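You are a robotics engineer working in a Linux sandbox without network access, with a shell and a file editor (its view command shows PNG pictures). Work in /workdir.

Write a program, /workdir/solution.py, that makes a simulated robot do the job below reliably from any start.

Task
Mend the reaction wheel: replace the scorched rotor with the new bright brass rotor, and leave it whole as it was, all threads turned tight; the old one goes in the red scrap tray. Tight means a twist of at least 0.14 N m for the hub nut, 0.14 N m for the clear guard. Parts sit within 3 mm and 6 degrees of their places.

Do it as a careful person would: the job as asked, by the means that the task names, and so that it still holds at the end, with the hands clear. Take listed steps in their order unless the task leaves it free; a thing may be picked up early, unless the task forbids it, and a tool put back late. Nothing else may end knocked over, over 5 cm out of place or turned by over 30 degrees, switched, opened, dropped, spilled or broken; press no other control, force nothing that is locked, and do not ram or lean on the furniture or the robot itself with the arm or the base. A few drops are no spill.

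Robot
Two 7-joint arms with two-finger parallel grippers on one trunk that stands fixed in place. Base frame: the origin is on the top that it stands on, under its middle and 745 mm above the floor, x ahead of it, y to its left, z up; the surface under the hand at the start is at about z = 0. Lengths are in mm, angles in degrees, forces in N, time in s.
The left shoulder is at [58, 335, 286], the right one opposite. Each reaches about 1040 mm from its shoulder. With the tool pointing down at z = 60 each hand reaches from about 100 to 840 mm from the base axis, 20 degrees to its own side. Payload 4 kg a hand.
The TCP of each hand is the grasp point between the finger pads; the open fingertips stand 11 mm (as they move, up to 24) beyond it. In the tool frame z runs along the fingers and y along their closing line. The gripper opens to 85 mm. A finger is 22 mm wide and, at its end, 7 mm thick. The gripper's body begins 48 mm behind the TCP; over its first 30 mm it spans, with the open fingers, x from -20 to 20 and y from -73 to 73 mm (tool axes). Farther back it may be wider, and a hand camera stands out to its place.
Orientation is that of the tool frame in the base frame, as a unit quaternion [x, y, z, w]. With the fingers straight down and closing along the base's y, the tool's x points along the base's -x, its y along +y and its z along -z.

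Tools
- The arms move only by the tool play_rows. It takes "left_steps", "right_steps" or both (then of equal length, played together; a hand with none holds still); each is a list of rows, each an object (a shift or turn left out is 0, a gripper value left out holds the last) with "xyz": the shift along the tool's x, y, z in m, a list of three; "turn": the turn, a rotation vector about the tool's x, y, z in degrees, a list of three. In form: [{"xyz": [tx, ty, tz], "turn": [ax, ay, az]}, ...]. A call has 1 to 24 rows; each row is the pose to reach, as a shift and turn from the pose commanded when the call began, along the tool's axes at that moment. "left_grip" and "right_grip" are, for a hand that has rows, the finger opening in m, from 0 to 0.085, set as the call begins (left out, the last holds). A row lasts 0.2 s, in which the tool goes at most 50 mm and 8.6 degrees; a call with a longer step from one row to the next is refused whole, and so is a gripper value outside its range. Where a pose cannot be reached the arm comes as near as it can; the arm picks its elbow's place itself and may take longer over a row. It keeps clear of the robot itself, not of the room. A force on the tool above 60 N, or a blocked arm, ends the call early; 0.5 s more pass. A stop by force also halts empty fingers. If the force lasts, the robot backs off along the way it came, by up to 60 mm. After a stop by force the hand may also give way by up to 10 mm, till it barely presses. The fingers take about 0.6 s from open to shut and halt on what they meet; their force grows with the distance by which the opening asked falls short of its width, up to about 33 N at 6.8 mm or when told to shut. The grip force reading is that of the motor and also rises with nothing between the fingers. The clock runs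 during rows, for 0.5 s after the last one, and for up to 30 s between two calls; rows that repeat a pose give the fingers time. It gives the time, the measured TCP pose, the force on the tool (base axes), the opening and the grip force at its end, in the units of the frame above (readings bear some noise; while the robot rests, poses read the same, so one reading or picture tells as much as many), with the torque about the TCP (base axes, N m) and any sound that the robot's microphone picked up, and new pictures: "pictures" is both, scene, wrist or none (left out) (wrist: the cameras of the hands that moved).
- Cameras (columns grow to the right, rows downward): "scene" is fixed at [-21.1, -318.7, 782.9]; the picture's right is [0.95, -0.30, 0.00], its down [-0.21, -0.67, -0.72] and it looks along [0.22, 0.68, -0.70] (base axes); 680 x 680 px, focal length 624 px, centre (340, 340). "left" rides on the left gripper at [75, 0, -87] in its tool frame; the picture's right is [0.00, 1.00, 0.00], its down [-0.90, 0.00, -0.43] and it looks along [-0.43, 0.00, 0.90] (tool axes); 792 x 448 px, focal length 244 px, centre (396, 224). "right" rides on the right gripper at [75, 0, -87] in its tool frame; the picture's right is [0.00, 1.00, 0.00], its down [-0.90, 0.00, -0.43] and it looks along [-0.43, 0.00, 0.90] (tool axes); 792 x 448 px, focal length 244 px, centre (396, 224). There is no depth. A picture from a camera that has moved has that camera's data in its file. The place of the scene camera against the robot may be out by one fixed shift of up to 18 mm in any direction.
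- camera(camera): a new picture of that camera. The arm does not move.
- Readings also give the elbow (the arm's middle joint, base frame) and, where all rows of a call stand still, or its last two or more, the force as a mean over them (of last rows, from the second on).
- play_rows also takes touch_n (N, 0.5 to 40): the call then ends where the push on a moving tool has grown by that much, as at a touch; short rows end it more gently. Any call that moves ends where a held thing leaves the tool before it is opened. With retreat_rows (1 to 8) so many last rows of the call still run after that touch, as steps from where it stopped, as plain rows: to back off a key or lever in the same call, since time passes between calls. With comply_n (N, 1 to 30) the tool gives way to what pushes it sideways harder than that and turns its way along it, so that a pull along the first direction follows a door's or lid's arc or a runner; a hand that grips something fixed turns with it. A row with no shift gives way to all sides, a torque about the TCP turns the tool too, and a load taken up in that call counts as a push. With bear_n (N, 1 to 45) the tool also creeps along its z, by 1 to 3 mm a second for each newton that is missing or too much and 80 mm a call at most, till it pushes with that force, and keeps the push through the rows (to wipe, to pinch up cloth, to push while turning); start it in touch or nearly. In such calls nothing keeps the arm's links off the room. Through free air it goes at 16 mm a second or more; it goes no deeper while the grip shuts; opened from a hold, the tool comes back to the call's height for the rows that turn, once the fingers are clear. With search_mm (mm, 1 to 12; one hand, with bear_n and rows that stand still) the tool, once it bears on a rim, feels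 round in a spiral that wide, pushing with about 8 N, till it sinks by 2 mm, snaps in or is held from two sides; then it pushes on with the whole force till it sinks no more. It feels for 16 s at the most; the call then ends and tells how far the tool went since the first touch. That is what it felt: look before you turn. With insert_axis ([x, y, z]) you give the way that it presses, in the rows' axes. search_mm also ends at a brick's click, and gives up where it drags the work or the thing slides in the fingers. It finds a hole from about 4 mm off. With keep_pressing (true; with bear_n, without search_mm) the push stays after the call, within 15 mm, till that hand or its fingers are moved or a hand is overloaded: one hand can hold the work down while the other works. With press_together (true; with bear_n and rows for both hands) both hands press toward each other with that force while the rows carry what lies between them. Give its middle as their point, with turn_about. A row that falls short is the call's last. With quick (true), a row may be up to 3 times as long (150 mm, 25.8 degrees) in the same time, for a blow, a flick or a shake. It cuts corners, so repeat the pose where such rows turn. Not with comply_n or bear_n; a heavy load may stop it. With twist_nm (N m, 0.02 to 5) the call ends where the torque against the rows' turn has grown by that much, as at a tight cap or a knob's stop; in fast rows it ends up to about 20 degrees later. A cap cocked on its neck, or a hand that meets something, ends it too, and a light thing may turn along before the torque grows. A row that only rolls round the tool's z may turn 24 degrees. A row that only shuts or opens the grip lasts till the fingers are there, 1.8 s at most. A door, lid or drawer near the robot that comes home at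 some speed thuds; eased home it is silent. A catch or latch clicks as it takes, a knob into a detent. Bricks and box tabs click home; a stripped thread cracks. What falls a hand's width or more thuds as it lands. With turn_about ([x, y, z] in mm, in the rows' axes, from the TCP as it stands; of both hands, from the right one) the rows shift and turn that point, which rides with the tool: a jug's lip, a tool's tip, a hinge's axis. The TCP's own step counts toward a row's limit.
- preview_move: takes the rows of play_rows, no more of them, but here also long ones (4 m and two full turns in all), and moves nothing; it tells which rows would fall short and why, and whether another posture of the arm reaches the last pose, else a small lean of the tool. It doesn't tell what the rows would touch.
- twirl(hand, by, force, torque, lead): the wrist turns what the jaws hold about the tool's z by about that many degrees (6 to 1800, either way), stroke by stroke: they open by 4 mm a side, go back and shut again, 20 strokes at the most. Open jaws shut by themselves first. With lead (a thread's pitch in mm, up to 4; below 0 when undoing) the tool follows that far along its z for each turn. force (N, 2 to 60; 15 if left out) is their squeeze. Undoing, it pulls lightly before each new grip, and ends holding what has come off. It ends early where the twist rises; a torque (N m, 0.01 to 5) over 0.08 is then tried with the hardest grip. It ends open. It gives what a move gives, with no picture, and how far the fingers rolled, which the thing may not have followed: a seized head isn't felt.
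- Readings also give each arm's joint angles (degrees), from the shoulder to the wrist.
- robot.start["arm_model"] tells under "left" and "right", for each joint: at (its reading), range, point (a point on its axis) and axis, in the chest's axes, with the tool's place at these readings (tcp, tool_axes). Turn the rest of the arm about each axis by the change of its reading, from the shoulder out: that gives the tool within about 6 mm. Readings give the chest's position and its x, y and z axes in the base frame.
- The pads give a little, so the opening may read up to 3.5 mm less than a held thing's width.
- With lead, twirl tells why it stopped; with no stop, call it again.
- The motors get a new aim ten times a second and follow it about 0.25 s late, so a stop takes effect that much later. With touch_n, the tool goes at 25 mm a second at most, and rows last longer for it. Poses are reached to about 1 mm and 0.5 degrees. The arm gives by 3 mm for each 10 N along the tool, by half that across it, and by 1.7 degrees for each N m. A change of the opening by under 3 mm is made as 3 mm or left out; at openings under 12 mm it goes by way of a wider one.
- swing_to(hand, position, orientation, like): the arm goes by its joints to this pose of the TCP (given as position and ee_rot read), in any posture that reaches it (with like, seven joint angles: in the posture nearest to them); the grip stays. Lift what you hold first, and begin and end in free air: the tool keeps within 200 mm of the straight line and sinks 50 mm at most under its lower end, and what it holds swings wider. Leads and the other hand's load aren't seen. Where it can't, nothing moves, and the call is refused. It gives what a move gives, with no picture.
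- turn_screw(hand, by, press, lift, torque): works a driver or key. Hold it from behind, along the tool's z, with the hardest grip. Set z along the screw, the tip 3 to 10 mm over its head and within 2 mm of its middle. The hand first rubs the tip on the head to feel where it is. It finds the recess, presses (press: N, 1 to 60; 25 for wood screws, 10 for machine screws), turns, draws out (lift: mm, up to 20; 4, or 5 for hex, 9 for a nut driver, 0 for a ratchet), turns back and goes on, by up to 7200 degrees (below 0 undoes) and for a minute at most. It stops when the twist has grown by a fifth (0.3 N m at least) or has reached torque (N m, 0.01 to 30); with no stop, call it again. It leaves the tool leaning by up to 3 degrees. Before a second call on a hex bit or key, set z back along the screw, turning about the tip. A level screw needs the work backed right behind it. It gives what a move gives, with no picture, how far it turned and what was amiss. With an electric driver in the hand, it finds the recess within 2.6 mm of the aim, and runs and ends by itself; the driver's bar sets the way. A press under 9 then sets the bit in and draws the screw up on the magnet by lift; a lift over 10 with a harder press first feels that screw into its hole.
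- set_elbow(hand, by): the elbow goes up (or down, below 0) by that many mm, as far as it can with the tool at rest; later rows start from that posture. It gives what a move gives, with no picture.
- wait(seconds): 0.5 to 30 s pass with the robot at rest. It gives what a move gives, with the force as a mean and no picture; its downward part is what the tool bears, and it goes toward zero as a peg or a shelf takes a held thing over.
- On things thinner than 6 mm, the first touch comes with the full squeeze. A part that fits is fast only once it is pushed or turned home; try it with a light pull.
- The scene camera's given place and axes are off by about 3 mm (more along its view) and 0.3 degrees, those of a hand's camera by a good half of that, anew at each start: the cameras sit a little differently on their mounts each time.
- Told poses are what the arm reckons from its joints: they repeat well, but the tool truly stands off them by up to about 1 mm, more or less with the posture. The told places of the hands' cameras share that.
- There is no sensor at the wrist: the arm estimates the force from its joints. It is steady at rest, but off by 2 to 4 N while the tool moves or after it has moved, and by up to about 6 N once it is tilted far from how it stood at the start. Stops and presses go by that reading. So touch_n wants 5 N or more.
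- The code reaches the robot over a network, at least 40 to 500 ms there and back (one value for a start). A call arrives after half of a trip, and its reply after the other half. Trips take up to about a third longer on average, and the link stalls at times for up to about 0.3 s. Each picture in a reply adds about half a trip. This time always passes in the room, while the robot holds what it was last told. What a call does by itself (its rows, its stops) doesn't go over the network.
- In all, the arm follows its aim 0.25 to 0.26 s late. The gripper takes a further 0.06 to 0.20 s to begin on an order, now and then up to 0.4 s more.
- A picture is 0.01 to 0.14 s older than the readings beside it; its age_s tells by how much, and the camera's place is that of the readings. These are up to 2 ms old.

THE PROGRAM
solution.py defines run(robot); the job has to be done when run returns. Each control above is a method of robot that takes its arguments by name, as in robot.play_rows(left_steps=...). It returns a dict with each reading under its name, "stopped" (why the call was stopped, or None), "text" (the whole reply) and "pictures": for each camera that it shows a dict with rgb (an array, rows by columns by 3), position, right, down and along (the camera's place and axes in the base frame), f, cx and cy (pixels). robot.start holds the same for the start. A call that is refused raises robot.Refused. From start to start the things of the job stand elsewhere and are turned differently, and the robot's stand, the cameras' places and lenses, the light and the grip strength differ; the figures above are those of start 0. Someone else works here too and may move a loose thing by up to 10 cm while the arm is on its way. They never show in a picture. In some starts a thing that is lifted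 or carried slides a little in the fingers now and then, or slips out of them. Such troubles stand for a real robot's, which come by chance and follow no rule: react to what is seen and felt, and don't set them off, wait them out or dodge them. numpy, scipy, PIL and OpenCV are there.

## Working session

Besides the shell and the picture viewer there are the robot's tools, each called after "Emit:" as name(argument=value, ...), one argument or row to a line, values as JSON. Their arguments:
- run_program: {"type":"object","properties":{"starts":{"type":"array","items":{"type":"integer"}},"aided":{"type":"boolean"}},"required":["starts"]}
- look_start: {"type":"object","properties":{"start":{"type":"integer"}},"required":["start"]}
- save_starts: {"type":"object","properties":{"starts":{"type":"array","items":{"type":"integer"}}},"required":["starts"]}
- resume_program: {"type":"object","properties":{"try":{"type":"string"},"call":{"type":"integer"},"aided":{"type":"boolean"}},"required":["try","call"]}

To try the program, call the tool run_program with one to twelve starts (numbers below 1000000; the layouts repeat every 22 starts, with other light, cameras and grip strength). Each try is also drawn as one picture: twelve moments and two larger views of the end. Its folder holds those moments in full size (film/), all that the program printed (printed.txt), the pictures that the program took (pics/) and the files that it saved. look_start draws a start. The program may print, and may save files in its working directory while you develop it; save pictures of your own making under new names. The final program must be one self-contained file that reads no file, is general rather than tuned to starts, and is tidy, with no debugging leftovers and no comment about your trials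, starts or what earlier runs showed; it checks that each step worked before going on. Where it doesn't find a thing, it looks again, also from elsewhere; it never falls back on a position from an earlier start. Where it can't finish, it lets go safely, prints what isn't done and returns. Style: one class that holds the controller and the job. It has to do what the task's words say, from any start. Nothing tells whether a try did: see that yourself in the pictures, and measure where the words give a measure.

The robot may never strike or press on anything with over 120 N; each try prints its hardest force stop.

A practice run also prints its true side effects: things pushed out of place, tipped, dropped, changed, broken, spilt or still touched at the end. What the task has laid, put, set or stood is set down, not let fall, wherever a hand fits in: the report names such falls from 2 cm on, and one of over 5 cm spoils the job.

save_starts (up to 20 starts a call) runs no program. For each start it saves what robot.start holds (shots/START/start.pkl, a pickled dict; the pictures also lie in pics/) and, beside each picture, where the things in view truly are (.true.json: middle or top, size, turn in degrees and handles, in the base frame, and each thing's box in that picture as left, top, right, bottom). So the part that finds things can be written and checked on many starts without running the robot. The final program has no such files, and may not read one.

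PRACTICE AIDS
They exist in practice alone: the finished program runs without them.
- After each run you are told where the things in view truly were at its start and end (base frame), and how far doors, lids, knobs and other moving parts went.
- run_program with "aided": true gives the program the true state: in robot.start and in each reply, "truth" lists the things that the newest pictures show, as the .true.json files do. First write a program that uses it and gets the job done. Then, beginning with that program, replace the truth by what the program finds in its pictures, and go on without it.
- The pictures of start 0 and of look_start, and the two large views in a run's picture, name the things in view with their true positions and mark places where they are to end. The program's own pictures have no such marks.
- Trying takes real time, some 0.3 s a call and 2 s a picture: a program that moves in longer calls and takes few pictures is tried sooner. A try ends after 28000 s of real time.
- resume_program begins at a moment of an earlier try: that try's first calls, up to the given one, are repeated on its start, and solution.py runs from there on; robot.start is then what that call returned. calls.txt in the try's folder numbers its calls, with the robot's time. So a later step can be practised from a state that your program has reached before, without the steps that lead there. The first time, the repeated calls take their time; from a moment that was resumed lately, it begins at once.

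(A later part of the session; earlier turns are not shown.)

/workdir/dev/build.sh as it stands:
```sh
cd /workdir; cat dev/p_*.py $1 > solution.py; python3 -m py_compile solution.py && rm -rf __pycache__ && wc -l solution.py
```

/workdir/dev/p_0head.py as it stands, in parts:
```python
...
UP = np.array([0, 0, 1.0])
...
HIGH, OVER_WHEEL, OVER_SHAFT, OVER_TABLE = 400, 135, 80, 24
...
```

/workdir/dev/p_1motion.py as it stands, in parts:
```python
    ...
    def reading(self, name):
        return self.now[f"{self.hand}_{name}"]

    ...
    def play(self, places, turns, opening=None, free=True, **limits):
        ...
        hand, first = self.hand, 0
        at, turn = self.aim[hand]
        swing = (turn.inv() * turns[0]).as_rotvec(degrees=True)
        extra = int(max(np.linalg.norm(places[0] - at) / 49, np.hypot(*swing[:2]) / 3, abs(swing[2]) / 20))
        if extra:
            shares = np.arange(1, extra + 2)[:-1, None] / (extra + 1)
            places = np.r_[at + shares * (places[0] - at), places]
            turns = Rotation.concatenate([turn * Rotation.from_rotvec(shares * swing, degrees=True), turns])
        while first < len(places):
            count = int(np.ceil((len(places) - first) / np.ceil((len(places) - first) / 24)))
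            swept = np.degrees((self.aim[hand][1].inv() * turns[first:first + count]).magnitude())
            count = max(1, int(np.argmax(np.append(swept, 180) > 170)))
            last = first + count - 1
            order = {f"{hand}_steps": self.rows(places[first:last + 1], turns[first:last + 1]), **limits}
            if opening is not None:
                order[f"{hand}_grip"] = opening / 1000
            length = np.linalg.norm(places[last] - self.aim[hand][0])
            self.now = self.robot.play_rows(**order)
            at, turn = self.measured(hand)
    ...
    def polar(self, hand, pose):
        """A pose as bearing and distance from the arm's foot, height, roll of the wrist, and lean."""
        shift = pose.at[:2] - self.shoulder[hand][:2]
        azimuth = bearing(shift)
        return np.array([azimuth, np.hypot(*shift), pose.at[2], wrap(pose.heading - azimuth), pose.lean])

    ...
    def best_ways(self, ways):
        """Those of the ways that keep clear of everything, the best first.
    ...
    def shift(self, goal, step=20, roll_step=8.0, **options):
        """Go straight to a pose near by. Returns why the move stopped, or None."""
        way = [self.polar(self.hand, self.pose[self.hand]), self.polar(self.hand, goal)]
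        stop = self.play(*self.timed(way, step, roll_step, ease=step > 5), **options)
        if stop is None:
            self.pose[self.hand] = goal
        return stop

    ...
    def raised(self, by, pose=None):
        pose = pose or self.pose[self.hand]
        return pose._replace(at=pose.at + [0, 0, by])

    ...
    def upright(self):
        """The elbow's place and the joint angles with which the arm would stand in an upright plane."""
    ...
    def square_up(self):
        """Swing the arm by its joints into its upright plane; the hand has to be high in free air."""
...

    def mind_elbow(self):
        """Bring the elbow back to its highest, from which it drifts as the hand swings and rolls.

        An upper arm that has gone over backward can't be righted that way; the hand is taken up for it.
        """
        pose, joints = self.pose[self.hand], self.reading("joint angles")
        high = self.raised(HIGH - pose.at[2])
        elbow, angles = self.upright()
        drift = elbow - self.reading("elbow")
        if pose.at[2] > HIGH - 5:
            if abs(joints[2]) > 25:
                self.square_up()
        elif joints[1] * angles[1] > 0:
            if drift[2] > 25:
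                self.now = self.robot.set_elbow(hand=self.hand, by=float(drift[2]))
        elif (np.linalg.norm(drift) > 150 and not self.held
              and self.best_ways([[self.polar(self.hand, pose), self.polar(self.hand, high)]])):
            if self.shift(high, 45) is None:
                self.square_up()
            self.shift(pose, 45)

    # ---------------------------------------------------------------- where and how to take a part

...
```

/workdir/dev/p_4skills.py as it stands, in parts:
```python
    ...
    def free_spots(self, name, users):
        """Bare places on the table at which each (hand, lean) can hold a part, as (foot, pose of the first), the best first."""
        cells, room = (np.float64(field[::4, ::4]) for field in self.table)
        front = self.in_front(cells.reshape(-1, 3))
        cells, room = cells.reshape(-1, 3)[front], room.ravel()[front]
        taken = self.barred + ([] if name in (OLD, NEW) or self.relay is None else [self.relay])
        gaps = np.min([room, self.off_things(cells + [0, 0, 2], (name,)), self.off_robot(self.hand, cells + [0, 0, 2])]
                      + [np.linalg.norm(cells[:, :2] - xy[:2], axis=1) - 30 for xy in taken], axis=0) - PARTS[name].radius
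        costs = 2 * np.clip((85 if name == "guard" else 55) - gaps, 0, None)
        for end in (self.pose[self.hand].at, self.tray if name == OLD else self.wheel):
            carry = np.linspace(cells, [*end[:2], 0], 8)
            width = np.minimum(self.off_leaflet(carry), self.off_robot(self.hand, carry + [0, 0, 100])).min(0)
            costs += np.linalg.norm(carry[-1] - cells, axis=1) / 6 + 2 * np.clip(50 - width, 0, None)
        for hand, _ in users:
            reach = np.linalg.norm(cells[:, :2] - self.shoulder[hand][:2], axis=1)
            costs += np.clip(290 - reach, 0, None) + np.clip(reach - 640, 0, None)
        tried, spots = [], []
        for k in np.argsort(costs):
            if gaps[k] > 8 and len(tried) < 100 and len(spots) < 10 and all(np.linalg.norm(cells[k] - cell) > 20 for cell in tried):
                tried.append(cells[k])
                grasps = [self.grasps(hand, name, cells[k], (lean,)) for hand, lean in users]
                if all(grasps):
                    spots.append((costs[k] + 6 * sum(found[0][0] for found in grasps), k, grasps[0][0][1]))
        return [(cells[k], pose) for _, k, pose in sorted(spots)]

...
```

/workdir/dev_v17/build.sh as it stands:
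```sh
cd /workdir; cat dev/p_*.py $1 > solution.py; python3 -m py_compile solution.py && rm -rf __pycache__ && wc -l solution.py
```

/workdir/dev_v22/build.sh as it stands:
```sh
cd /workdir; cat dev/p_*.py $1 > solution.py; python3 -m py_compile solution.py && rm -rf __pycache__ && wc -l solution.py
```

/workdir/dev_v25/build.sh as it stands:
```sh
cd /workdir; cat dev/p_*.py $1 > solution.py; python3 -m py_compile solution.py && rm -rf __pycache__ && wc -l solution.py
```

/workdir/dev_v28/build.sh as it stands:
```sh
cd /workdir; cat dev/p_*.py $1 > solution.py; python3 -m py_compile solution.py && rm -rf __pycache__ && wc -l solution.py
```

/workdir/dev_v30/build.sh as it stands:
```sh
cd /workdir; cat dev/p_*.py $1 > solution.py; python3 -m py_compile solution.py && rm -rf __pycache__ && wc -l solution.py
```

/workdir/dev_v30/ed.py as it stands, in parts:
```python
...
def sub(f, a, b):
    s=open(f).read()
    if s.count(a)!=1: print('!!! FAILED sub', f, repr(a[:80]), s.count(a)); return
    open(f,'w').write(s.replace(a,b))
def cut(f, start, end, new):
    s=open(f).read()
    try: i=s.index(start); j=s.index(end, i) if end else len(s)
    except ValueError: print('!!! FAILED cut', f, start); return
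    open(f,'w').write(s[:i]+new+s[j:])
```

```bash
cd /workdir; grep -n '## ' runs/035_start155/log.txt | tail -12 | cut -c1-260; echo; grep -n '## \|blocked\|leant' runs/035_start154/log.txt | cut -c1-250 | head -30; echo; grep -n '## \|come_across' runs/035_start158/log.txt | sed -n 4,14p | cut -c1-200; grep -n 'snap' runs/035_start158/log.txt | sed -n 30p | cut -c1-400
```

```text
710:[1392r t=696.9] ## INJECT disc r=22
763:[1424r t=712.2] ## trouble there is no clear way to the disc
790:[1445r t=729.7] ## RESULT disc True ['there is no clea'] true [362.0, 191.0, 6.0] tilt 0 r=113 36s
798:[1461r t=736.8] ## INJECT disc r=35
836:[1501r t=752.0] ## RIGHT disc [322 189   7] tilt 173 true [322.0, 189.0, 7.0] tilt 174 r=73
927:[1592r t=807.2] ## RIGHT disc [ 76 111  11] tilt 169 true [-9.0, 109.0, 31.0] tilt 173 r=266
1019:[1710r t=881.5] ## trouble 425.8972609467568 is not a number from -400 to 400
1046:[1722r t=888.9] ## trouble 427.4709095608441 is not a number from -400 to 400
1073:[1733r t=896.3] ## trouble 426.28856672648897 is not a number from -400 to 400
1080:[1740r t=901.0] ## trouble 400.6907937941405 is not a number from -400 to 400
1087:[1745r t=904.3] ## trouble 407.5656942703966 is not a number from -400 to 400
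1088:[1745r t=904.3] ## RESULT disc False ['173', '169', '425.897260946756', '427.470909560844', '426.288566726488', '400.690793794140', '407.565694270396'] true [-84.0, 159.0, 6.0] tilt 0 r=331 171s

186:[465r t=223.3] ## INJECT guard r=42
324:[743r t=371.0] ## RESULT guard True [] true [189.0, 367.0, 60.0] tilt 0 r=0 151s
570:[1286r t=637.8] ## INJECT nut r=20
640:[1332r t=664.7] ## RIGHT nut [258 257  13] tilt 90 true [259.0, 258.0, 11.0] tilt 90 r=131
735:[1486r t=753.7] ## RIGHT nut [223 212   6] tilt 180 true [201.0, 139.0, 31.0] tilt 179 r=230
758:[1541r t=787.1]    play 24  l p=[176.4  -9.   62.5] h=-124 F=[0.  1.5 2.4] Tz=0.24 w=23.6 el=[449 481 336] stopped in row 24 (left hand): the arm was blocked (upper arm on something outside); the commanded pose is now ['the left upper arm leant o
759:[1541r t=787.1] ## trouble the arm met something on its way
839:[1685r t=868.5] ## RIGHT nut [224 211   6] tilt 180 true [202.0, 139.0, 30.0] tilt 179 r=230
863:[1744r t=903.9]    play 24  l p=[175.8  -8.7  63.2] h=-124 F=[ 1.2 -1.   2.4] Tz=-0.09 w=23.6 el=[450 481 337] stopped in row 24 (left hand): the arm was blocked (upper arm on something outside); the commanded pose is now ['the left upper arm lea
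864:[1744r t=903.9] ## trouble the arm met something on its way
901:[1812r t=940.5] ## RESULT nut False ['90', '180', 'arm met somethin', '180', 'arm met somethin', 'late'] true [176.0, -76.0, 6.0] tilt 180 r=445 306s
919:[1844r t=961.4] ## INJECT disc r=23
1008:[1912r t=997.9] ## RIGHT disc [200 195   7] tilt 174 true [200.0, 195.0, 6.0] tilt 180 r=173
1146:[2085r t=1114.3] ## RESULT disc True ['174'] true [271.0, -141.0, 6.0] tilt 0 r=515 156s

177:[463r t=201.8] < come_across (array([232.2, -63.6, -36.4]), '([230.  -59.8  60.3],120,-15)')
251:[572r t=272.2] ## RESULT guard True ['90'] true [251.0, -134.0, 43.0] tilt 0 r=285 116s
417:[971r t=469.4] ## INJECT nut r=37
478:[1033r t=507.8] ## RIGHT nut [380  92  13] tilt 90 true [380.0, 90.0, 11.0] tilt 90 r=211
480:[1033r t=507.8] > come_across nut [379.8  93.1  13.4] [-0.2  1.   0. ] 14 .
481:[1033r t=507.8] ## trouble no hand can get at the nut
515:[1060r t=527.0] ## RIGHT nut [379  92  13] tilt 90 true [380.0, 90.0, 11.0] tilt 90 r=212
517:[1060r t=527.0] > come_across nut [378.7  93.   13.3] [-0.2  1.   0. ] 14 .
518:[1060r t=527.0] ## trouble no hand can get at the nut
552:[1090r t=546.1] ## RIGHT nut [379  92  12] tilt 90 true [380.0, 90.0, 11.0] tilt 90 r=211
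554:[1090r t=546.1] > come_across nut [379.   93.2  12.3] [-0.3  1.   0. ] 14 .
526:[1070r t=535.9] snap 30 wheel [176.0, 140.0, 34.0] y-118.0 | brass rotor [11.0, 160.0, 8.0] y31.0 | disc [176.0, 140.0, 52.0] y-118.0 | nut [380.0, 90.0, 11.0] y13.0 | guard [231.0, -77.0, 43.0] y27.0 | scorched rotor [176.0, 140.0, 38.0] y-118.0
```

```bash
cd /workdir; for f in runs/03[125]_start*/log.txt runs/028_start*/log.txt; do awk '/> start_thread nut/{f=1} f&&/< lower/{print $NF; f=0}' $f; done | sort -n | tr '\n' ' '
```

```text
3.73 4.83 4.93 5.53 5.73 6.03 6.13 6.23 6.23 6.43 6.43 6.53 6.53 6.63 6.63 6.63 6.63 6.63 6.73 6.73 6.73 6.73 6.73 6.83 6.83 6.83 6.83 6.83 6.93 6.93 6.93 7.03 7.03 7.03 7.03 7.03 7.13 7.13 7.23 7.23 7.23 7.23 7.23 7.33 7.43 7.53 
```

```bash
cd /workdir; sed -n 736,762p runs/035_start154/log.txt | cut -c1-200; echo; sed -n 990,1019p runs/035_start155/log.txt | cut -c1-200; echo; for f in runs/03[125]_start*/log.txt runs/028_start*/log.txt; do awk '/> start_thread nut/{f=1} f&&/> lower/{g=1;next} g&&/touch_n/{l=$0;next} g{ if ($0 ~ /< lower/) {if ($NF<5.6) print FILENAME, $NF, substr(l,20,110)} else print FILENAME, "None", substr(l,20,110); f=0;g=0}' $f; done
```

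```text
[1486r t=753.7] > right nut [222.8 212.    6. ] [-0. -0. -1.]
[1486r t=753.7] > come_across nut [222.8 212.    4.5] [-0. -0. -1.] 14 .
[1491r t=758.2]    play 16  r p=[ 226.7 -250.6  399.8] h=-0 F=[ 1.2  0.4 -0.7] Tz=-0.22 w=37.2 el=[   0 -468  678]  
[1491r t=758.2] < come_across (array([222.8, 212. ,   0. ]), '([228.  200.5  26.2],-66,-45)')
[1491r t=758.2] > take nut [222.8 212.    0. ] -65.95 -45 14 12
[1491r t=758.2] > detours [ 90. 310. 400.   0.   0.] [-37.7 212.2  63.7 -28.3 -45. ]
[1492r t=758.2] < detours .
[1501r t=766.1]    play 27 {'opening': 37} l p=[229.  200.1  63.9] h=-66 F=[ 0.5 -0.1 -0.3] Tz=0.2 w=37.2 el=[376 190 526]  
[1503r t=768.1] elbow [ 25  55 -40] [ 43  47 -12] l p=[228.9 200.5  64.4] h=-66 F=[ 0.7 -0.6 -0.8] Tz=0.25 w=37.2 el=[287 121 572] 
[1504r t=769.0]    play 1  l p=[227.3 201.3  48.9] h=-66 F=[ 0.7 -1.5 -0.9] Tz=0.24 w=37.2 el=[294 113 561]  
[1505r t=770.0]    play 1  l p=[228.2 200.7  49.2] h=-66 F=[ 0.4 -1.6 -1. ] Tz=0.14 w=37.2 el=[294 114 561]  
[1505r t=770.0] > lower ([228.  200.5  26.2],-66,-45) 8
[1509r t=772.7]    play 10 {'touch_n': 8} l p=[228.1 200.6  26.6] h=-66 F=[-0.1 -2.3 -0.3] Tz=0.16 w=37.2 el=[302 102 542]  
[1510r t=773.7]    play 1  l p=[228.1 200.5  26.9] h=-66 F=[-0.2 -2.3 -0.3] Tz=0.13 w=37.2 el=[302 101 544]  
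[1512r t=775.2]    play 2 {'opening': 0} l p=[228.1 200.5  26.8] h=-66 F=[ 0.  -2.5 -0.3] Tz=0.13 w=23.6 el=[302 101 544]  
[1519r t=777.1]    play 6  l p=[227.8 199.8  50.4] h=-66 F=[-0.3 -2.2 -0.5] Tz=-0.14 w=23.6 el=[294 114 561]  
[1519r t=777.1] > park
[1520r t=777.1] > hover [126.8 -76.6   0. ] ([141.2 -85.2  20. ],-211,70.0) (24, 50, 90)
[1521r t=777.1] > detours [-37.7 212.2  50.2 -28.3 -45. ] [ -76.9  437.2   44.  -133.8   70. ]
[1522r t=777.1] < detours .
[1522r t=777.1] > detours [-37.7 212.2  50.2 -28.3 -45. ] [ -76.9  437.2   44.  -133.8   70. ]
[1523r t=777.1] < detours .
[1541r t=787.1]    play 24  l p=[176.4  -9.   62.5] h=-124 F=[0.  1.5 2.4] Tz=0.24 w=23.6 el=[449 481 336] stopped in row 24 (left hand): the arm was blocked (upper arm on something outside); the comm
[1541r t=787.1] ## trouble the arm met something on its way
[1541r t=787.1] > recover .
[1541r t=787.1] > park
[1541r t=787.1] > hover [174.8 -76.6   0. ] ([164.5 -84.   26.2],-144,-45) (24, 50, 90)

[1687r t=871.8]    play 39 {'opening': 85} l p=[  8.1 180.8 399.4] h=-110 F=[ 2.1 -0.6 -1.9] Tz=-0.09 w=85.3 el=[-248  287  570] out of reach 
[1688r t=871.8] not reachable [-129.4  149.3   89.4    0.   -10. ] [ 175   47  147  103  163 -117  -97] left hand would fall short: row 2, 3, 4, 5, 6 (row 2: the arm would meet the robot's body; short
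[1690r t=871.8] > detours [-109.2  158.1  399.4   -0.5    0. ] [-129.4  149.3   89.4    0.   -10. ]
[1691r t=871.8] < detours .
[1694r t=874.0]    play 17 {'opening': 85} l p=[  9.3 179.5 402.2] h=-109 F=[ 1.3 -0.5 -3.6] Tz=-0.14 w=85.3 el=[-246  287  571] out of reach 
[1695r t=874.0] not reachable [-129.4  149.3  129.4    0.   -10. ] [ 175   46  149  103  162 -117  -96] left hand would fall short: row 2, 3, 4, 5 (row 2: the arm would meet the robot's body; short by
[1697r t=874.0] > detours [-108.6  158.9  402.2   -0.9    0. ] [-129.4  149.3  129.4    0.   -10. ]
[1698r t=874.0] < detours .
[1704r t=878.6]    play 10 {'opening': 85} l p=[-58.2 186.1  89. ] h=-129 F=[ 2.  -0.8 -1.2] Tz=0.03 w=85.3 el=[-358  280  293]  
[1705r t=879.5] elbow [175  88 126] [175  88 126] l p=[-58.4 186.1  89.4] h=-129 F=[ 1.9 -0.7 -1.3] Tz=0.01 w=85.3 el=[-358  280  294] 
[1705r t=879.5] < hover True
[1707r t=879.5] snap 63 wheel [248.0, 185.0, 34.0] y-72.0 | brass rotor [29.0, 200.0, 8.0] y84.0 | disc [-84.0, 159.0, 6.0] y-171.0 | nut [345.0, 289.0, 6.0] y-166.0 | guard [507.0, 320.0, 43.0] y-118
[1707r t=879.5] > see_part . disc [-82.5 156.9   0. ] .
[1707r t=879.5] > outline . (11, 3, 13) [-213.2  295.5    0. ]
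[1707r t=879.5] < outline (array([-210.8,  292.6,    0. ]), np.float64(0.39))
[1707r t=879.5] > outline . (18, 0, 3) [-213.2  295.5    0. ]
[1707r t=879.5] < outline (array([-210.9,  296.2,    0. ]), np.float64(0.19))
[1707r t=879.5] > outline . (11, 3, 13) [-85.2 156.9   0. ]
[1707r t=879.5] < outline (array([-84.6, 157.4,   0. ]), np.float64(0.99))
[1707r t=879.5] > outline . (18, 0, 3) [-85.2 156.9   0. ]
[1707r t=879.5] < outline (array([-83.7, 158.9,   0. ]), np.float64(0.65))
[1707r t=879.5] > outline . (11, 3, 13) [ -2.5 199.5   0. ]
[1707r t=879.5] < outline (array([ -2.7, 199.5,   0. ]), np.float64(0.0))
[1707r t=879.5] > outline . (18, 0, 3) [ -2.5 199.5   0. ]
[1707r t=879.5] < outline (array([ -1.7, 203.5,   0. ]), np.float64(0.31))
[1707r t=879.5] < see_part [-84.6 157.4   0. ]
[1707r t=879.5] < sight_part .
[1707r t=879.5] > take disc [-84.6 157.4   0. ] -129.45 -10
[1710r t=881.5]    play 2 {'opening': 36} l p=[-87.2 155.6  62. ] h=-129 F=[ 1.2 -1.3 -2.1] Tz=-0.03 w=35.6 el=[-356  280  239]  
[1710r t=881.5] ## trouble 425.8972609467568 is not a number from -400 to 400

runs/032_start229/log.txt None play 8 {'touch_n': 8} l p=[237.6 100.5  25.9] h=-52 F=[-0.1 -0.9 -0.1] Tz=-0.1 w=37.1 el=[214 166 641]  
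runs/035_start154/log.txt None play 9 {'touch_n': 6} r p=[187.8 368.9  85.1] h=70 F=[ 0.5  0.9 -1.4] Tz=-0.03 w=23.1 el=[124  63 422]  
runs/035_start154/log.txt None play 9 {'touch_n': 6} r p=[188.4 369.1  85.9] h=70 F=[ 0.7 -0.5 -0.4] Tz=-0.18 w=24.0 el=[101  68 418]  ['hard
runs/035_start156/log.txt None play 9 {'touch_n': 6} l p=[  51.1 -181.    84.3] h=-141 F=[ 0.2  0.9 -0.2] Tz=-0.09 w=22.4 el=[ 92  52 599]  
runs/035_start156/log.txt 3.73 play 9 {'touch_n': 6} l p=[  51.2 -180.3   88.6] h=-141 F=[-1.2 -0.9  2.5] Tz=-0.16 w=22.1 el=[107  54 599] st
runs/035_start160/log.txt None lay 9 {'touch_n': 6} r p=[177.6 223.8  84.3] h=88 F=[1.  0.1 1.9] Tz=0.07 w=23.6 el=[ 79 -19 569]  
runs/035_start165/log.txt None play 9 {'touch_n': 6} r p=[259.3 220.9  85.5] h=150 F=[-1.8  0.2  1.2] Tz=0.04 w=23.9 el=[256 -59 540]  
runs/028_start138/log.txt None lay 8 {'touch_n': 8} r p=[249.5 133.2  25.3] h=68 F=[0.8 0.3 1.7] Tz=0.0 w=37.3 el=[142 -38 576]  
```

```bash
cd /workdir; grep -n 'found' runs/035_start158/log.txt | cut -c1-250; cat dev/vs.py | head -20; cd dev && python vs.py 2 035_start158:29 035_start158:30 035_start161:70 035_start162:70 2>&1 | tail -2; ls ../runs/035_start161/v*.pkl | tail -1;  ls ../runs/035_start162/v*.pkl | tail -1
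```

```text
15:[58r t=29.3]   found [178.4 143.2  61.3] [207.1 342.9 134.7] {'brass rotor': array([  8., 164.,   0.])} [381.5 124.8 286.4]
from data import *
def loadv(path):
    d=pickle.load(open(path,'rb'));p=d['pic'];p['rgb']=cv2.imdecode(p['rgb'],1);st=d['st']
    n=int(path.split('start')[-1].split('/')[0]);m=mender(n)
    m.now=st['now'];m.held=st['held'];m.hand=st['hand'];m.mount=st['mount'];m.wheel=st['wheel'];m.loose=st['loose'];m.tray=st['tray']
    T={t['name']:t for t in st['truth'] or []}
    return m,m.view(m.hand,p),p,T
if __name__=='__main__':
    import sys
    ims=[]
    for a in sys.argv[2:]:
        r,k=a.split(':');m,v,p,T=loadv(f'/workdir/runs/{r}/v{int(k):03d}.pkl')
        im=p['rgb'][:,:,::-1].copy();im[np.isnan(v.logs[...,0])]//=2;cv2.putText(im,a,(5,440),0,.6,(0,255,255),2);ims.append(im)
    c=int(sys.argv[1])
    while len(ims)%c: ims.append(ims[0]*0)
    out=np.vstack([np.hstack(ims[k:k+c]) for k in range(0,len(ims),c)])
    if out.shape[1]>2000: out=cv2.resize(out,None,fx=2000/out.shape[1],fy=2000/out.shape[1],interpolation=cv2.INTER_AREA)
    cv2.imwrite('/workdir/tmp/s.png',out)
                  ~~~~^^^^^^^^^^^
FileNotFoundError: [Errno 2] No such file or directory: '/workdir/runs/035_start161/v070.pkl'
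../runs/035_start161/v068.pkl
../runs/035_start162/v062.pkl
```

```bash
cd /workdir/dev; cp -r /workdir/dev /workdir/tmp/dev_pre40 2>/dev/null; cat > e40.py <<'EOF'
from ed import *
sub(M, '''        while first < len(places):
            count = int(np.ceil((len(places) - first) / np.ceil((len(places) - first) / 24)))
''', '''        aslant = free and abs(turns.apply(UP)[:, 2]).min() < 0.75
        while first < len(places):
            if first and aslant:
                self.lift_elbow()
            count = int(np.ceil((len(places) - first) / np.ceil((len(places) - first) / (8 if aslant else 24))))
''') if False else None
import re
for F in (H, M):
    s = open(F).read()
    a = '''        while first < len(places):
            count = int(np.ceil((len(places) - first) / np.ceil((len(places) - first) / 24)))
'''
    if a in s:
        sub(F, a, '''        aslant = free and abs(turns.apply(UP)[:, 2]).min() < 0.75
        while first < len(places):
            if first and aslant:
                self.lift_elbow()
            count = int(np.ceil((len(places) - first) / np.ceil((len(places) - first) / (8 if aslant else 24))))
''')
cut(M, '    def mind_elbow(self):', '    # ---------------------------------------------------------------- where and how', '''    def lift_elbow(self):
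        """Bring the elbow back to its highest, from which it drifts as the hand swings, rolls and leans."""
        drop = self.upright()[0][2] - self.reading("elbow")[2]
        if drop > (5 if abs(self.reading("joint angles")[2]) > 35 else 25):
            self.now = self.robot.set_elbow(hand=self.hand, by=min(float(drop), 400))

    def mind_elbow(self):
        """Put the arm back in its upright plane. If the upper arm has gone over backward, the hand is taken up for it."""
        pose, joints = self.pose[self.hand], self.reading("joint angles")
        high = self.raised(HIGH - pose.at[2])
        elbow, angles = self.upright()
        if pose.at[2] > HIGH - 5:
            if abs(joints[2]) > 25:
                self.square_up()
        elif joints[1] * angles[1] > 0:
            self.lift_elbow()
        elif (np.linalg.norm(elbow - self.reading("elbow")) > 150 and not self.held
              and self.best_ways([[self.polar(self.hand, pose), self.polar(self.hand, high)]])):
            if self.shift(high, 45) is None:
                self.square_up()
            self.shift(pose, 45)

''')
sub(K, '''        for hand, _ in users:
            reach = np.linalg.norm(cells[:, :2] - self.shoulder[hand][:2], axis=1)
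''', '''        for hand in {self.main, *(hand for hand, _ in users)}:
            reach = np.linalg.norm(cells[:, :2] - self.shoulder[hand][:2], axis=1)
''') if False else None
EOF
cat ed.py; python e40.py; grep -n -B3 -A12 'aslant = ' p_*.py | head -40; grep -n -A28 'def lift_elbow' p_1motion.py
```

```text
H,M,V,L,K,J,D=('/workdir/dev/'+f for f in 'p_0head.py p_1motion.py p_2vision.py p_3look.py p_4skills.py p_5job.py dbg.py'.split())
def sub(f, a, b):
    s=open(f).read()
    if s.count(a)!=1: print('!!! FAILED sub', f, repr(a[:80]), s.count(a)); return
    open(f,'w').write(s.replace(a,b))
def cut(f, start, end, new):
    s=open(f).read()
    try: i=s.index(start); j=s.index(end, i) if end else len(s)
    except ValueError: print('!!! FAILED cut', f, start); return
    open(f,'w').write(s[:i]+new+s[j:])
p_1motion.py-23-            shares = np.arange(1, extra + 2)[:-1, None] / (extra + 1)
p_1motion.py-24-            places = np.r_[at + shares * (places[0] - at), places]
p_1motion.py-25-            turns = Rotation.concatenate([turn * Rotation.from_rotvec(shares * swing, degrees=True), turns])
p_1motion.py:26:        aslant = free and abs(turns.apply(UP)[:, 2]).min() < 0.75
p_1motion.py-27-        while first < len(places):
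p_1motion.py-28-            if first and aslant:
p_1motion.py-29-                self.lift_elbow()
p_1motion.py-30-            count = int(np.ceil((len(places) - first) / np.ceil((len(places) - first) / (8 if aslant else 24))))
p_1motion.py-31-            swept = np.degrees((self.aim[hand][1].inv() * turns[first:first + count]).magnitude())
p_1motion.py-32-            count = max(1, int(np.argmax(np.append(swept, 180) > 170)))
p_1motion.py-33-            last = first + count - 1
p_1motion.py-34-            order = {f"{hand}_steps": self.rows(places[first:last + 1], turns[first:last + 1]), **limits}
p_1motion.py-35-            if opening is not None:
p_1motion.py-36-                order[f"{hand}_grip"] = opening / 1000
p_1motion.py-37-            length = np.linalg.norm(places[last] - self.aim[hand][0])
p_1motion.py-38-            self.now = self.robot.play_rows(**order)
415:    def lift_elbow(self):
416-        """Bring the elbow back to its highest, from which it drifts as the hand swings, rolls and leans."""
417-        drop = self.upright()[0][2] - self.reading("elbow")[2]
418-        if drop > (5 if abs(self.reading("joint angles")[2]) > 35 else 25):
419-            self.now = self.robot.set_elbow(hand=self.hand, by=min(float(drop), 400))
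420-
421-    def mind_elbow(self):
422-        """Put the arm back in its upright plane. If the upper arm has gone over backward, the hand is taken up for it."""
423-        pose, joints = self.pose[self.hand], self.reading("joint angles")
424-        high = self.raised(HIGH - pose.at[2])
425-        elbow, angles = self.upright()
426-        if pose.at[2] > HIGH - 5:
427-            if abs(joints[2]) > 25:
428-                self.square_up()
429-        elif joints[1] * angles[1] > 0:
430-            self.lift_elbow()
431-        elif (np.linalg.norm(elbow - self.reading("elbow")) > 150 and not self.held
432-              and self.best_ways([[self.polar(self.hand, pose), self.polar(self.hand, high)]])):
433-            if self.shift(high, 45) is None:
434-                self.square_up()
435-            self.shift(pose, 45)
436-
437-    # ---------------------------------------------------------------- where and how to take a part
438-
439-    def grasp_pose(self, name, foot, heading, lean=0):
440-        """The pose in which the hand holds a part whose foot is at this place."""
441-        part = PARTS[name]
442-        sine, cosine = np.sin(np.radians(lean)), np.cos(np.radians(lean))
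443-        back = self.fingertip(part.width)
```

```bash
cd /workdir/dev; cat p_2vision.py
```

```text
    # ---------------------------------------------------------------- pictures

    def snap(self):
        """A new view from the working hand's camera, with what the hand and its load hide blanked out."""
        return self.view(self.hand, self.robot.camera(camera=self.hand)["pictures"][self.hand])

    def view(self, hand, picture):
        axes = np.stack([picture[axis] for axis in ("right", "down", "along")], 1)
        view = View(hand, np.array(picture["position"], float), axes, picture["f"],
                    np.array([picture["cx"], picture["cy"]]) - 0.5, np.log(picture["rgb"].astype(np.float32) + 12))
        opening = self.now[f"{hand}_gripper_width"]
        finger = (SHUT_FINGER + (OPEN_FINGER - SHUT_FINGER) * opening / 85) * view.f
        outlines = [view.centre + finger, view.centre + finger * [-1, 1]]
        if self.held:
            part, (at, turn) = PARTS[self.held], self.measured(hand)
            rim = self.around_load(part.radius + 3, [-2, part.height])
            outlines.append(cv2.convexHull(np.float32(self.project(view, at + turn.apply(rim)))))
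        for outline in outlines:
            cv2.fillPoly(view.logs, [np.int32(outline)], (np.nan,) * 3)
        return view

    def project(self, view, points, mount=None):
        """The pixels of points in a view, allowing for how the camera sits on its mount."""
        mount = self.mount[view.hand] if mount is None else mount
        axes = view.axes @ Rotation.from_rotvec(mount[3:], degrees=True).as_matrix()
        kind = np.asarray(points).dtype.type
        rays = (points - kind(view.position + view.axes @ mount[:3])) @ kind(axes)
        return kind(view.centre) + kind(view.f) * rays[..., :2] / np.maximum(rays[..., 2:], 1)

    def sample(self, view, image, points):
        """The values of a view's image at points of the room; NaN where they aren't seen."""
        pixels = np.float32(self.project(view, points)).reshape(len(points), -1, 2)
        values = cv2.remap(image, pixels, None, cv2.INTER_LINEAR, borderValue=(np.nan,) * 4)
        return values.reshape(points.shape[:-1] + image.shape[2:])

    @staticmethod
    def shade(view, tint, blur=1.5):
        """One mix of a view's log colours as a grey image, blurred by about so many mm on the table."""
        return cv2.GaussianBlur(view.logs @ np.float32(TINTS[tint]), (0, 0), blur * view.f / view.position[2])

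    @staticmethod
    def grid(middle, reach, step, height=0.0):
        """A square of points on a level plane."""
        line = np.arange(-round(reach / step), round(reach / step) + 1) * step
        x, y = np.meshgrid(middle[0] + line, middle[1] + line, indexing="ij")
        return np.float32(np.stack([x, y, np.full_like(x, height, float)], -1))

    @staticmethod
    def peaks(scores, apart, count):
        """The indices of the highest scores that lie some cells apart."""
        scores = np.float32(np.nan_to_num(scores, nan=-9))
        tops = np.argwhere(scores >= cv2.dilate(scores, np.ones((2 * apart + 1,) * 2, np.uint8)))
        return [tuple(top) for top in tops[np.argsort(-scores[tuple(tops.T)])[:count]]]

    # ---------------------------------------------------------------- finders

    def blobs(self, views, blob, middle, reach, count=6):
        """Round things that stand out from what is around them, as (score, xy), the best first."""
        cells = self.grid(middle, reach, np.clip((blob.outside - blob.inside) / 3, 2 if reach < 200 else 3.5, 6))
        around = np.float32(np.c_[unit(np.arange(0, 360, 22.5)), np.zeros(16)])
        scores = 0
        for view in views:
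            image = self.shade(view, blob.tint)
            facing = (view.position - cells) @ around.T > blob.outside
            edges = cells[:, :, None] + blob.outside * around
            edges[..., 2] = np.where(facing, blob.foot, blob.top)
            contrast = (self.sample(view, image, cells[:, :, None] + blob.inside * around + [0, 0, blob.top])
                        - self.sample(view, image, edges))
            ranked = np.sort(np.nan_to_num(np.clip(contrast, -0.2, 1), nan=-0.2), axis=-1)
            scores = scores + np.maximum(ranked[..., 3:9].mean(-1), 0)
        scores = cv2.GaussianBlur(np.float32(scores), (0, 0), 1)
        return [(scores[top], np.float64(cells[top][:2])) for top in self.peaks(scores, 6, count)]

    def matches(self, looks, stencil, guess, reach, step, turns, count=1):
        """The places (x, y, turn) at which a stencil of (x, y, z, value) fits the images, as (score, place)."""
        cells = self.grid(guess, reach, step)
        scores = np.zeros((len(turns), *cells.shape[:2]))
        for score, turn in zip(scores, turns):
            points = cells[:, :, None] + np.float32(Rotation.from_euler("z", turn, degrees=True).apply(stencil[:, :3]))
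            for view, image in looks:
                values = self.sample(view, image, points)
                seen = np.float32(np.isfinite(values))
                values, share = np.nan_to_num(values), np.maximum(seen.sum(-1, keepdims=True), 1)
                values = (values - values.sum(-1, keepdims=True) / share) * seen
                wanted = (np.float32(stencil[:, 3]) - (seen @ np.float32(stencil[:, 3:])) / share) * seen
                spread = ((values ** 2).sum(-1) + 0.01 * len(stencil)) * ((wanted ** 2).sum(-1) + 1e-3)
                score += np.maximum((values * wanted).sum(-1) / np.sqrt(spread), 0) ** 3 * seen.mean(-1)
        best = scores.max(0)
        return [(best[top], np.array([*cells[top][:2], turns[scores[:, top[0], top[1]].argmax()]], float))
                for top in self.peaks(best, 4, count)]

    def refined(self, looks, stencil, place, reach, swing):
        """The best fit of a stencil near a place, as (score, place), found in ever finer steps."""
        while True:
            score, place = self.matches(looks, stencil, place, reach, reach / 4, place[2] + np.linspace(-1, 1, 7) * swing)[0]
            if reach < 3:
                return score, place
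            reach, swing = reach / 2.5, swing / 2.5

    def find_wheel(self, views, middle, reach):
        """The wheel, known by its blue plate with a screw in each corner and a round middle, as (score, place)."""
        stencil = np.unique([(x * a, y * b, z, value) for u, v, z, value in WHEEL_EIGHTH for x, y in ((u, v), (v, u))
                             for a in (-1, 1) for b in (-1, 1)], axis=0)
        looks = [(view, 3 * self.shade(view, "yellow", 1)) for view in views]
        rough = self.matches(looks, stencil, middle, reach, 8, np.arange(0, 90, 15), count=12)
        places = [place for _, place in rough if all(np.linalg.norm(place[:2] - foot[:2]) > 45 for foot in self.loose.values())]
        return max((self.refined(looks, stencil, place, 8, 10) for place in places[:4]), key=lambda fit: fit[0])

    def find_tray(self, views, middle, reach):
        """The red tray, as (score, place)."""
        stencil = []
        for inset, value in ((10, 1), (4, 1), (-4, 0), (-10, 0)):
            for share in np.linspace(-0.85, 0.85, 5):
                for side, (z, taper) in itertools.product((-1, 1), ((30, 0), (3, 2))):
                    stencil += [(side * (65 - taper - inset), share * 50, z, value),
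                                (share * 65, side * (50 - taper - inset), z, value)]
        stencil = np.array(stencil)
        looks = [(view, np.minimum(self.shade(view, "red"), 0.6)) for view in views]
        areas = [(middle, reach)] if reach < 200 else [(xy, 30) for _, xy in self.blobs(views, TRAY, middle, reach, 3)]
        found = [self.matches(looks, stencil, *area, 6, np.arange(0, 180, 12))[0] for area in areas]
        return self.refined(looks, stencil, max(found, key=lambda fit: fit[0])[1], 6, 8)

    def find_leaflet(self, views, middle, reach):
        """The leaflet, known by its drawing of the wheel from above and the other dark drawings, as (score, place)."""
        eye = [(4, 0, 0), (-4, 0, 0)] + [(*26 * unit(a), 1) for a in range(0, 360, 60)] + [(*(46 + a % 90 / 4) * unit(a), 0) for a in range(0, 360, 45)]
        face = eye + [(*radius * unit(a), value) for radius, value in ((9, 0), (19, 1), (33, 1), (43, 0))
                      for a in range(0, 360, 45)]
        for share, side, (out, value) in itertools.product((-40, -15, 15, 40), (-1, 1), ((47, 0), (57, 1))):
            face += [(side * out, share, value), (share, side * out, value)]
        for u, v, radius in LEAFLET_MARKS:
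            face += [(*(u, v) + out * unit(a), value) for out, value in ((radius - 5, 0), (radius + 7, 1))
                     for a in range(0, 360, 60)]
        lean = np.radians(LEAFLET_LEAN)
        stencil = np.array([(u, v * np.sin(lean), (v + LEAFLET_EYE[1]) * np.cos(lean), value) for u, v, value in face])
        looks = [(view, self.shade(view, "light", 2)) for view in views]
        rough = self.matches(looks, stencil[:len(eye)], middle, reach, 7, np.arange(0, 360, 20), count=20)
        found = [self.matches(looks, stencil, place, 9, 3, place[2] + np.arange(-36, 37, 3))[0] for _, place in rough]
        score, place = self.refined(looks, stencil, max(found, key=lambda fit: fit[0])[1], 4, 3)
        place[:2] -= LEAFLET_EYE[0] * unit(place[2]) + LEAFLET_EYE[1] * np.sin(lean) * unit(place[2] + 90)
        return score, place

    def piece_fits(self, view, image, piece, lies, depth):
        """For each lie (middle and axis) of a part: how a piece stands out along its outline, and how well it would show."""
        middles, axes = np.float32(lies[:, None, :3]), np.float32(lies[:, None, 3:])
        cosine, sine = np.float32(unit(np.arange(0, 360, 24))).T[..., None]
        sight = np.float32(view.position) - middles
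        along = (sight * axes).sum(-1, keepdims=True)
        off = np.linalg.norm(sight - along * axes, axis=-1, keepdims=True) + 1e-3
        toward = (sight - along * axes) / off
        spokes = cosine * toward + sine * np.cross(axes, toward)
        level, half = (piece.high + piece.low) / 2, (piece.high - piece.low) / 2
        ends = axes * np.float32(np.where((off * cosine > piece.radius) == (along > level), -1, 1) * (half > 0))
        inner, outer = (self.sample(view, image, middles + level * axes + max(half + out, 0) * ends + (piece.radius + out) * spokes)
                        for out in (-min(depth, piece.wall), depth))
        contrast, shown = np.nan_to_num(inner - outer), np.clip(piece.abeam + 2 * piece.end * along / off, 0, 1).ravel()
        return np.mean(contrast / (abs(contrast) + 0.3), axis=1) * shown, shown

    def judge(self, views, name, depth):
        """A function that scores lies of a part: all pieces that would show must, and it can't be inside a known thing."""
        looks = [[(view, self.shade(view, piece.tint, depth / 2.5), piece) for piece in PIECES[name]] for view in views]

        def scores(lies):
            fits, shown = np.sum([[self.piece_fits(*look, lies, depth) for look in row] for row in looks], axis=0).swapaxes(0, 1)
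            mean = np.sum(shown * np.log(np.maximum(fits / (shown + 1e-6), 0.02)), axis=0) / shown.sum(0)
            return np.exp(mean) * (self.off_things(lies[:, :3], (name,)) > 0)

        return scores

    @staticmethod
    def resting_height(name, axes):
        """How high the middle of a part is that rests on the table with this axis."""
        sine = np.linalg.norm(axes[..., :2], axis=-1)
        return np.max([piece.radius * sine - z * axes[..., 2] for piece in PIECES[name] for z in (piece.low, piece.high)], axis=0)

    def find_lie(self, views, name, guess):
        """How a part lies that may have tipped over, as (score, middle, axis): searched on a grid, then at random."""
        radius, sided = PARTS[name].radius, name in ("guard", "disc")
        step = np.clip(radius / 3, 4, 7)
        cells = self.grid(guess, 200, step).reshape(-1, 3)
        on_wheel = cells[np.linalg.norm(cells[:, :2] - self.wheel[:2], axis=1) < 100]
        cells = np.concatenate([cells] + [on_wheel + [0, 0, rise] for rise in (10, 20)])
        cells = cells[self.room_for(name, cells + PARTS[name].height / 2 * UP)]
        if len(views) < 2 or not len(cells):
            return 0, guess, UP
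        scores, seeds = self.judge(views, name, 0.7 * step), []
        for cosine, sine in unit(np.arange(0, 181 if sided else 91, 15 if radius > 30 else 30)):
            for way in unit(np.linspace(0, 360, round(1 + max(radius / 2, 11) * sine), endpoint=False)):
                axis = np.array([*sine * way, cosine])
                lies = np.c_[cells + [0, 0, self.resting_height(name, axis)], np.tile(axis, (len(cells), 1))]
                found = scores(lies)
                seeds += [(found[k], *lies[k]) for k in np.argsort(-found)[:2]]
        seeds = np.array(sorted(seeds, reverse=True)[:48])[:, 1:]
        for scale in (step, 0.6 * step, 2.5, 1.7):
            scores, spread = self.judge(views, name, 0.7 * scale), np.repeat([scale / 2, scale / 2 / radius], 3)
            for _ in range(6):
                tries = seeds[:, None] + self.chance.normal(size=(len(seeds), 50, 6)) * spread * np.linspace(0, 1, 50)[:, None]
                tries[..., 3:] /= np.linalg.norm(tries[..., 3:], axis=-1, keepdims=True)
                tries[..., 2] = np.maximum(tries[..., 2], self.resting_height(name, tries[..., 3:]) - 1)
                found = scores(tries.reshape(-1, 6)).reshape(len(seeds), -1)
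                seeds = tries[np.arange(len(seeds)), found.argmax(1)]
        middle, axis = seeds[found.max(1).argmax()].reshape(2, 3)
        return found.max(), middle, axis if sided or axis @ self.lost_axis > 0 else -axis

    def changes(self, views, name):
        """The places at which views of the whole table differ most from the first ones, where no known thing is in the way."""
        cells, scores = self.table[0] + np.float32(PARTS[name].height / 3 * UP), 0
        room = self.room_for(name, cells)
        for view in views:
            first = min(self.first_views, key=lambda first: np.linalg.norm(first.position - view.position))
            change = np.subtract(*(self.sample(one, cv2.GaussianBlur(one.logs, (0, 0), 1), cells) for one in (view, first)))
            change = np.nan_to_num(np.linalg.norm(change - np.nanmedian(change, axis=(0, 1)), axis=-1))
            hidden = np.min([self.off_things(cells + share * (view.position - cells), (name,)) for share in (0, 0.07, 0.14)], 0) < 12
            scores = scores + cv2.GaussianBlur(np.float32(np.clip(change - 0.08, 0, 0.25) * room * ~hidden), (0, 0), PARTS[name].radius / 8)
        return [np.float64(cells[top]) for top in self.peaks(scores * room, 15, 3) if scores[top] > 0.05]

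    # ---------------------------------------------------------------- fine measures

    def screw_fits(self, view, middle, reach, step):
        """A grid on the plate's level, and how much the view looks like a screw's head at each cell."""
        out = np.hypot(*np.moveaxis(self.grid((0, 0), 6, step)[..., :2], -1, 0))
        head = cv2.GaussianBlur(np.float32(np.select([out < 1.7, out < 4], [0, 1], 0.3)), (0, 0), 0.6 / step)
        cells, rim = self.grid(middle, reach + 6, step, SCREW_TOP), len(head) // 2
        patch = self.sample(view, np.exp(view.logs).mean(-1), cells)
        seen = cv2.blur(np.float32(np.isfinite(patch)), head.shape)[rim:-rim, rim:-rim] > 0.85
        if seen.any():
            patch = np.nan_to_num(patch, nan=np.nanmedian(patch))
            seen = seen * cv2.matchTemplate(patch, head, cv2.TM_CCOEFF_NORMED)
        return cells[rim:-rim, rim:-rim], seen

    def screws(self, view, place):
        """The plate's screws that a close view shows, as (bearing on the plate, pixel)."""
        found = []
        for angle in range(45, 360, 90):
            cells, fits = self.screw_fits(view, place[:2] + SCREW_RADIUS * unit(place[2] + angle), 6, 0.2)
            if fits.max() > 0.62:
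                found.append((angle, self.project(view, cells[np.unravel_index(fits.argmax(), fits.shape)])))
        return found

    def spot_wheel(self, view, place):
        """The place of a wheel that was turned (two screws must show) or moved (three), in a close view, or None."""
        cells, fits = self.screw_fits(view, place, 190, 0.5)
        dots = np.array([cells[top][:2] for top in self.peaks(fits, 8, 12) if fits[top] > 0.62], float)
        found = []
        for one, other in itertools.permutations(dots, 2):
            for apart, aside, turn in ((100, 50, 0), (2 * SCREW_RADIUS, 0, 45)):
                scale, along = np.linalg.norm(other - one) / apart, bearing(other - one)
                if abs(scale - 1) < 0.06:
                    middle = (one + other) / 2 + scale * aside * unit(along + 90)
                    corners = middle + scale * SCREW_RADIUS * unit(along + turn + np.arange(45, 360, 90))
                    count = np.sum(np.linalg.norm(corners[:, None] - dots, axis=-1).min(1) < 3)
                    if count > 2 or np.linalg.norm(middle - place[:2]) < 15:
                        found.append((count - abs(scale - 1), [*middle, place[2] + wrap(along + turn - place[2], 90)]))
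        return np.array(max(found)[1]) if found else None

    def fit_wheel(self, views, place, calibrate=False):
        """The wheel's place from its screws in close views, or None; several views also give the camera's mount."""
        if place is None:
            return None
        seen = [(view, angle, pixel) for view in views for angle, pixel in self.screws(view, place)]
        known = self.mount[views[0].hand]
        leeway = np.array([1.5, 1.5, 3, 0.2, 0.2, 0.2]) * (1 if calibrate else 1e-3)

        def misfits(values):
            return np.concatenate([(self.project(view, [*values[:2] + SCREW_RADIUS * unit(values[2] + angle), SCREW_TOP],
                                                 known + values[3:] * leeway) - pixel) / 0.3
                                   for view, angle, pixel in seen] + [values[3:]])

        while len(seen) >= 2 * len(views):
            fit = least_squares(misfits, np.r_[place, np.zeros(6)], loss="soft_l1", f_scale=2)
            errors = np.linalg.norm(fit.fun[:-6].reshape(-1, 2), axis=1)
            if errors.max() < 4:
                self.mount[views[0].hand] = known + fit.x[3:] * leeway * calibrate
                return fit.x[:3]
            seen.pop(errors.argmax())
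        return None

    def outline(self, view, rim, foot):
        """The foot of a round part from its outline in a close view, and the share of the outline that fits."""
        radius, low, high = rim
        around, offsets = unit(np.arange(0, 360, 5)), np.arange(-4, 4.01, 0.1)
        middle, share = np.array(foot[:2], float), 0
        for _ in range(3):
            heights = foot[2] + np.where(around @ (view.position[:2] - middle) > radius, low, high)
            points = np.dstack([middle + around[:, None] * (radius + offsets)[:, None], heights[:, None] + 0 * offsets])
            colours = cv2.GaussianBlur(self.sample(view, np.exp(view.logs / 2), points), (9, 3), 3, sigmaY=3)
            slopes = np.linalg.norm(np.gradient(colours, axis=1), axis=-1)
            good = np.isfinite(slopes).all(1)
            if good.sum() < 30:
                return foot, 0
            edges, normals = offsets[slopes[good].argmax(1)], np.c_[around, np.ones(len(around))][good]
            fit = least_squares(lambda values: np.r_[normals @ values - edges, values[2]], np.zeros(3),
                                loss="cauchy", f_scale=0.3)
            middle = middle + fit.x[:2]
            share = np.mean(abs(fit.fun[:-1]) < 0.6) * (abs(fit.x[2]) < 1.5)
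        return np.array([*middle, foot[2]]), share

    def unevenness(self, view, cells):
        """How fast the colour changes at each cell of a grid on the table; NaN where it isn't seen."""
        step = cells[1, 0, 0] - cells[0, 0, 0]
        flat = self.sample(view, cv2.GaussianBlur(view.logs, (0, 0), max(0.8, 1.5 * view.f / view.position[2])), cells)
        return np.hypot(*(np.linalg.norm(slope, axis=-1) for slope in np.gradient(flat, step, axis=(0, 1))))

    def vacant(self, view, middle, radius):
        """Whether a view shows no thing and no edge on this round patch of the table."""
        cells = self.grid(middle, radius, 3)
        inside = np.linalg.norm(cells[..., :2] - middle[:2], axis=-1) < radius
        return np.mean(self.unevenness(view, cells)[inside] > 0.05) < 0.01

    def table_map(self, views):
        """A grid on the table, and for each cell how far the bare top reaches around it; -1 beyond the table's edges."""
        cells = self.grid(self.wheel, 700, 4)
        top, inside = np.zeros((2, *cells.shape[:2]), np.uint8)
        corners = np.array([self.wheel[:2], *(shoulder[:2] for shoulder in self.shoulder.values())])
        sure = cv2.fillConvexPoly(inside.copy(), np.int32((corners - cells[0, 0, :2])[:, ::-1] / 4), 1) > 0
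        sure |= abs(np.linalg.norm(cells[..., :2] - self.wheel[:2], axis=-1) - 120) < 20
        for view in views:
            even = cv2.erode(np.uint8(self.unevenness(view, cells) < 0.02), np.ones((3, 3), np.uint8))
            labels = cv2.connectedComponents(even, connectivity=4)[1]
            shares = np.bincount(labels[sure], minlength=2)[1:] / sure.sum()
            if shares.max() > 0.15:
                top |= labels == shares.argmax() + 1
        room = 4 * cv2.distanceTransform(top, cv2.DIST_L2, 5) + 2
        cv2.fillConvexPoly(inside, cv2.convexHull(cv2.findNonZero(np.uint8(room > 30) | sure)), 1)
        return cells, np.where(top | inside, room, -1)
```

```bash
cd /workdir; sh dev/build.sh; awk 'length>130{print FILENAME": "FNR": "length}' dev/p_*.py; python -m pyflakes solution.py 2>&1 | head; python - <<'EOF'
import ast,re
s=open('/workdir/solution.py').read();t=ast.parse(s)
names=[n.name for n in ast.walk(t) if isinstance(n,ast.FunctionDef)]+[x.id for n in t.body if isinstance(n,ast.Assign) for tg in n.targets for x in ast.walk(tg) if isinstance(x,ast.Name)]
for n in names:
    if len(re.findall(r'\b'+n+r'\b',s))<2: print('unused',n)
attrs=set(re.findall(r'self\.(\w+)',s))
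for a in attrs:
    if len(re.findall(r'self\.'+a+r'\b',s))<2 and a not in names: print('attr once',a)
EOF
wc -l solution.py
```

```text
1690 solution.py
dev/p_2vision.py: 126: 152
dev/p_2vision.py: 154: 132
dev/p_2vision.py: 213: 133
dev/p_2vision.py: 214: 140
dev/p_4skills.py: 84: 132
python3.13: No module named pyflakes
unused run
attr once name
1690 solution.py
```

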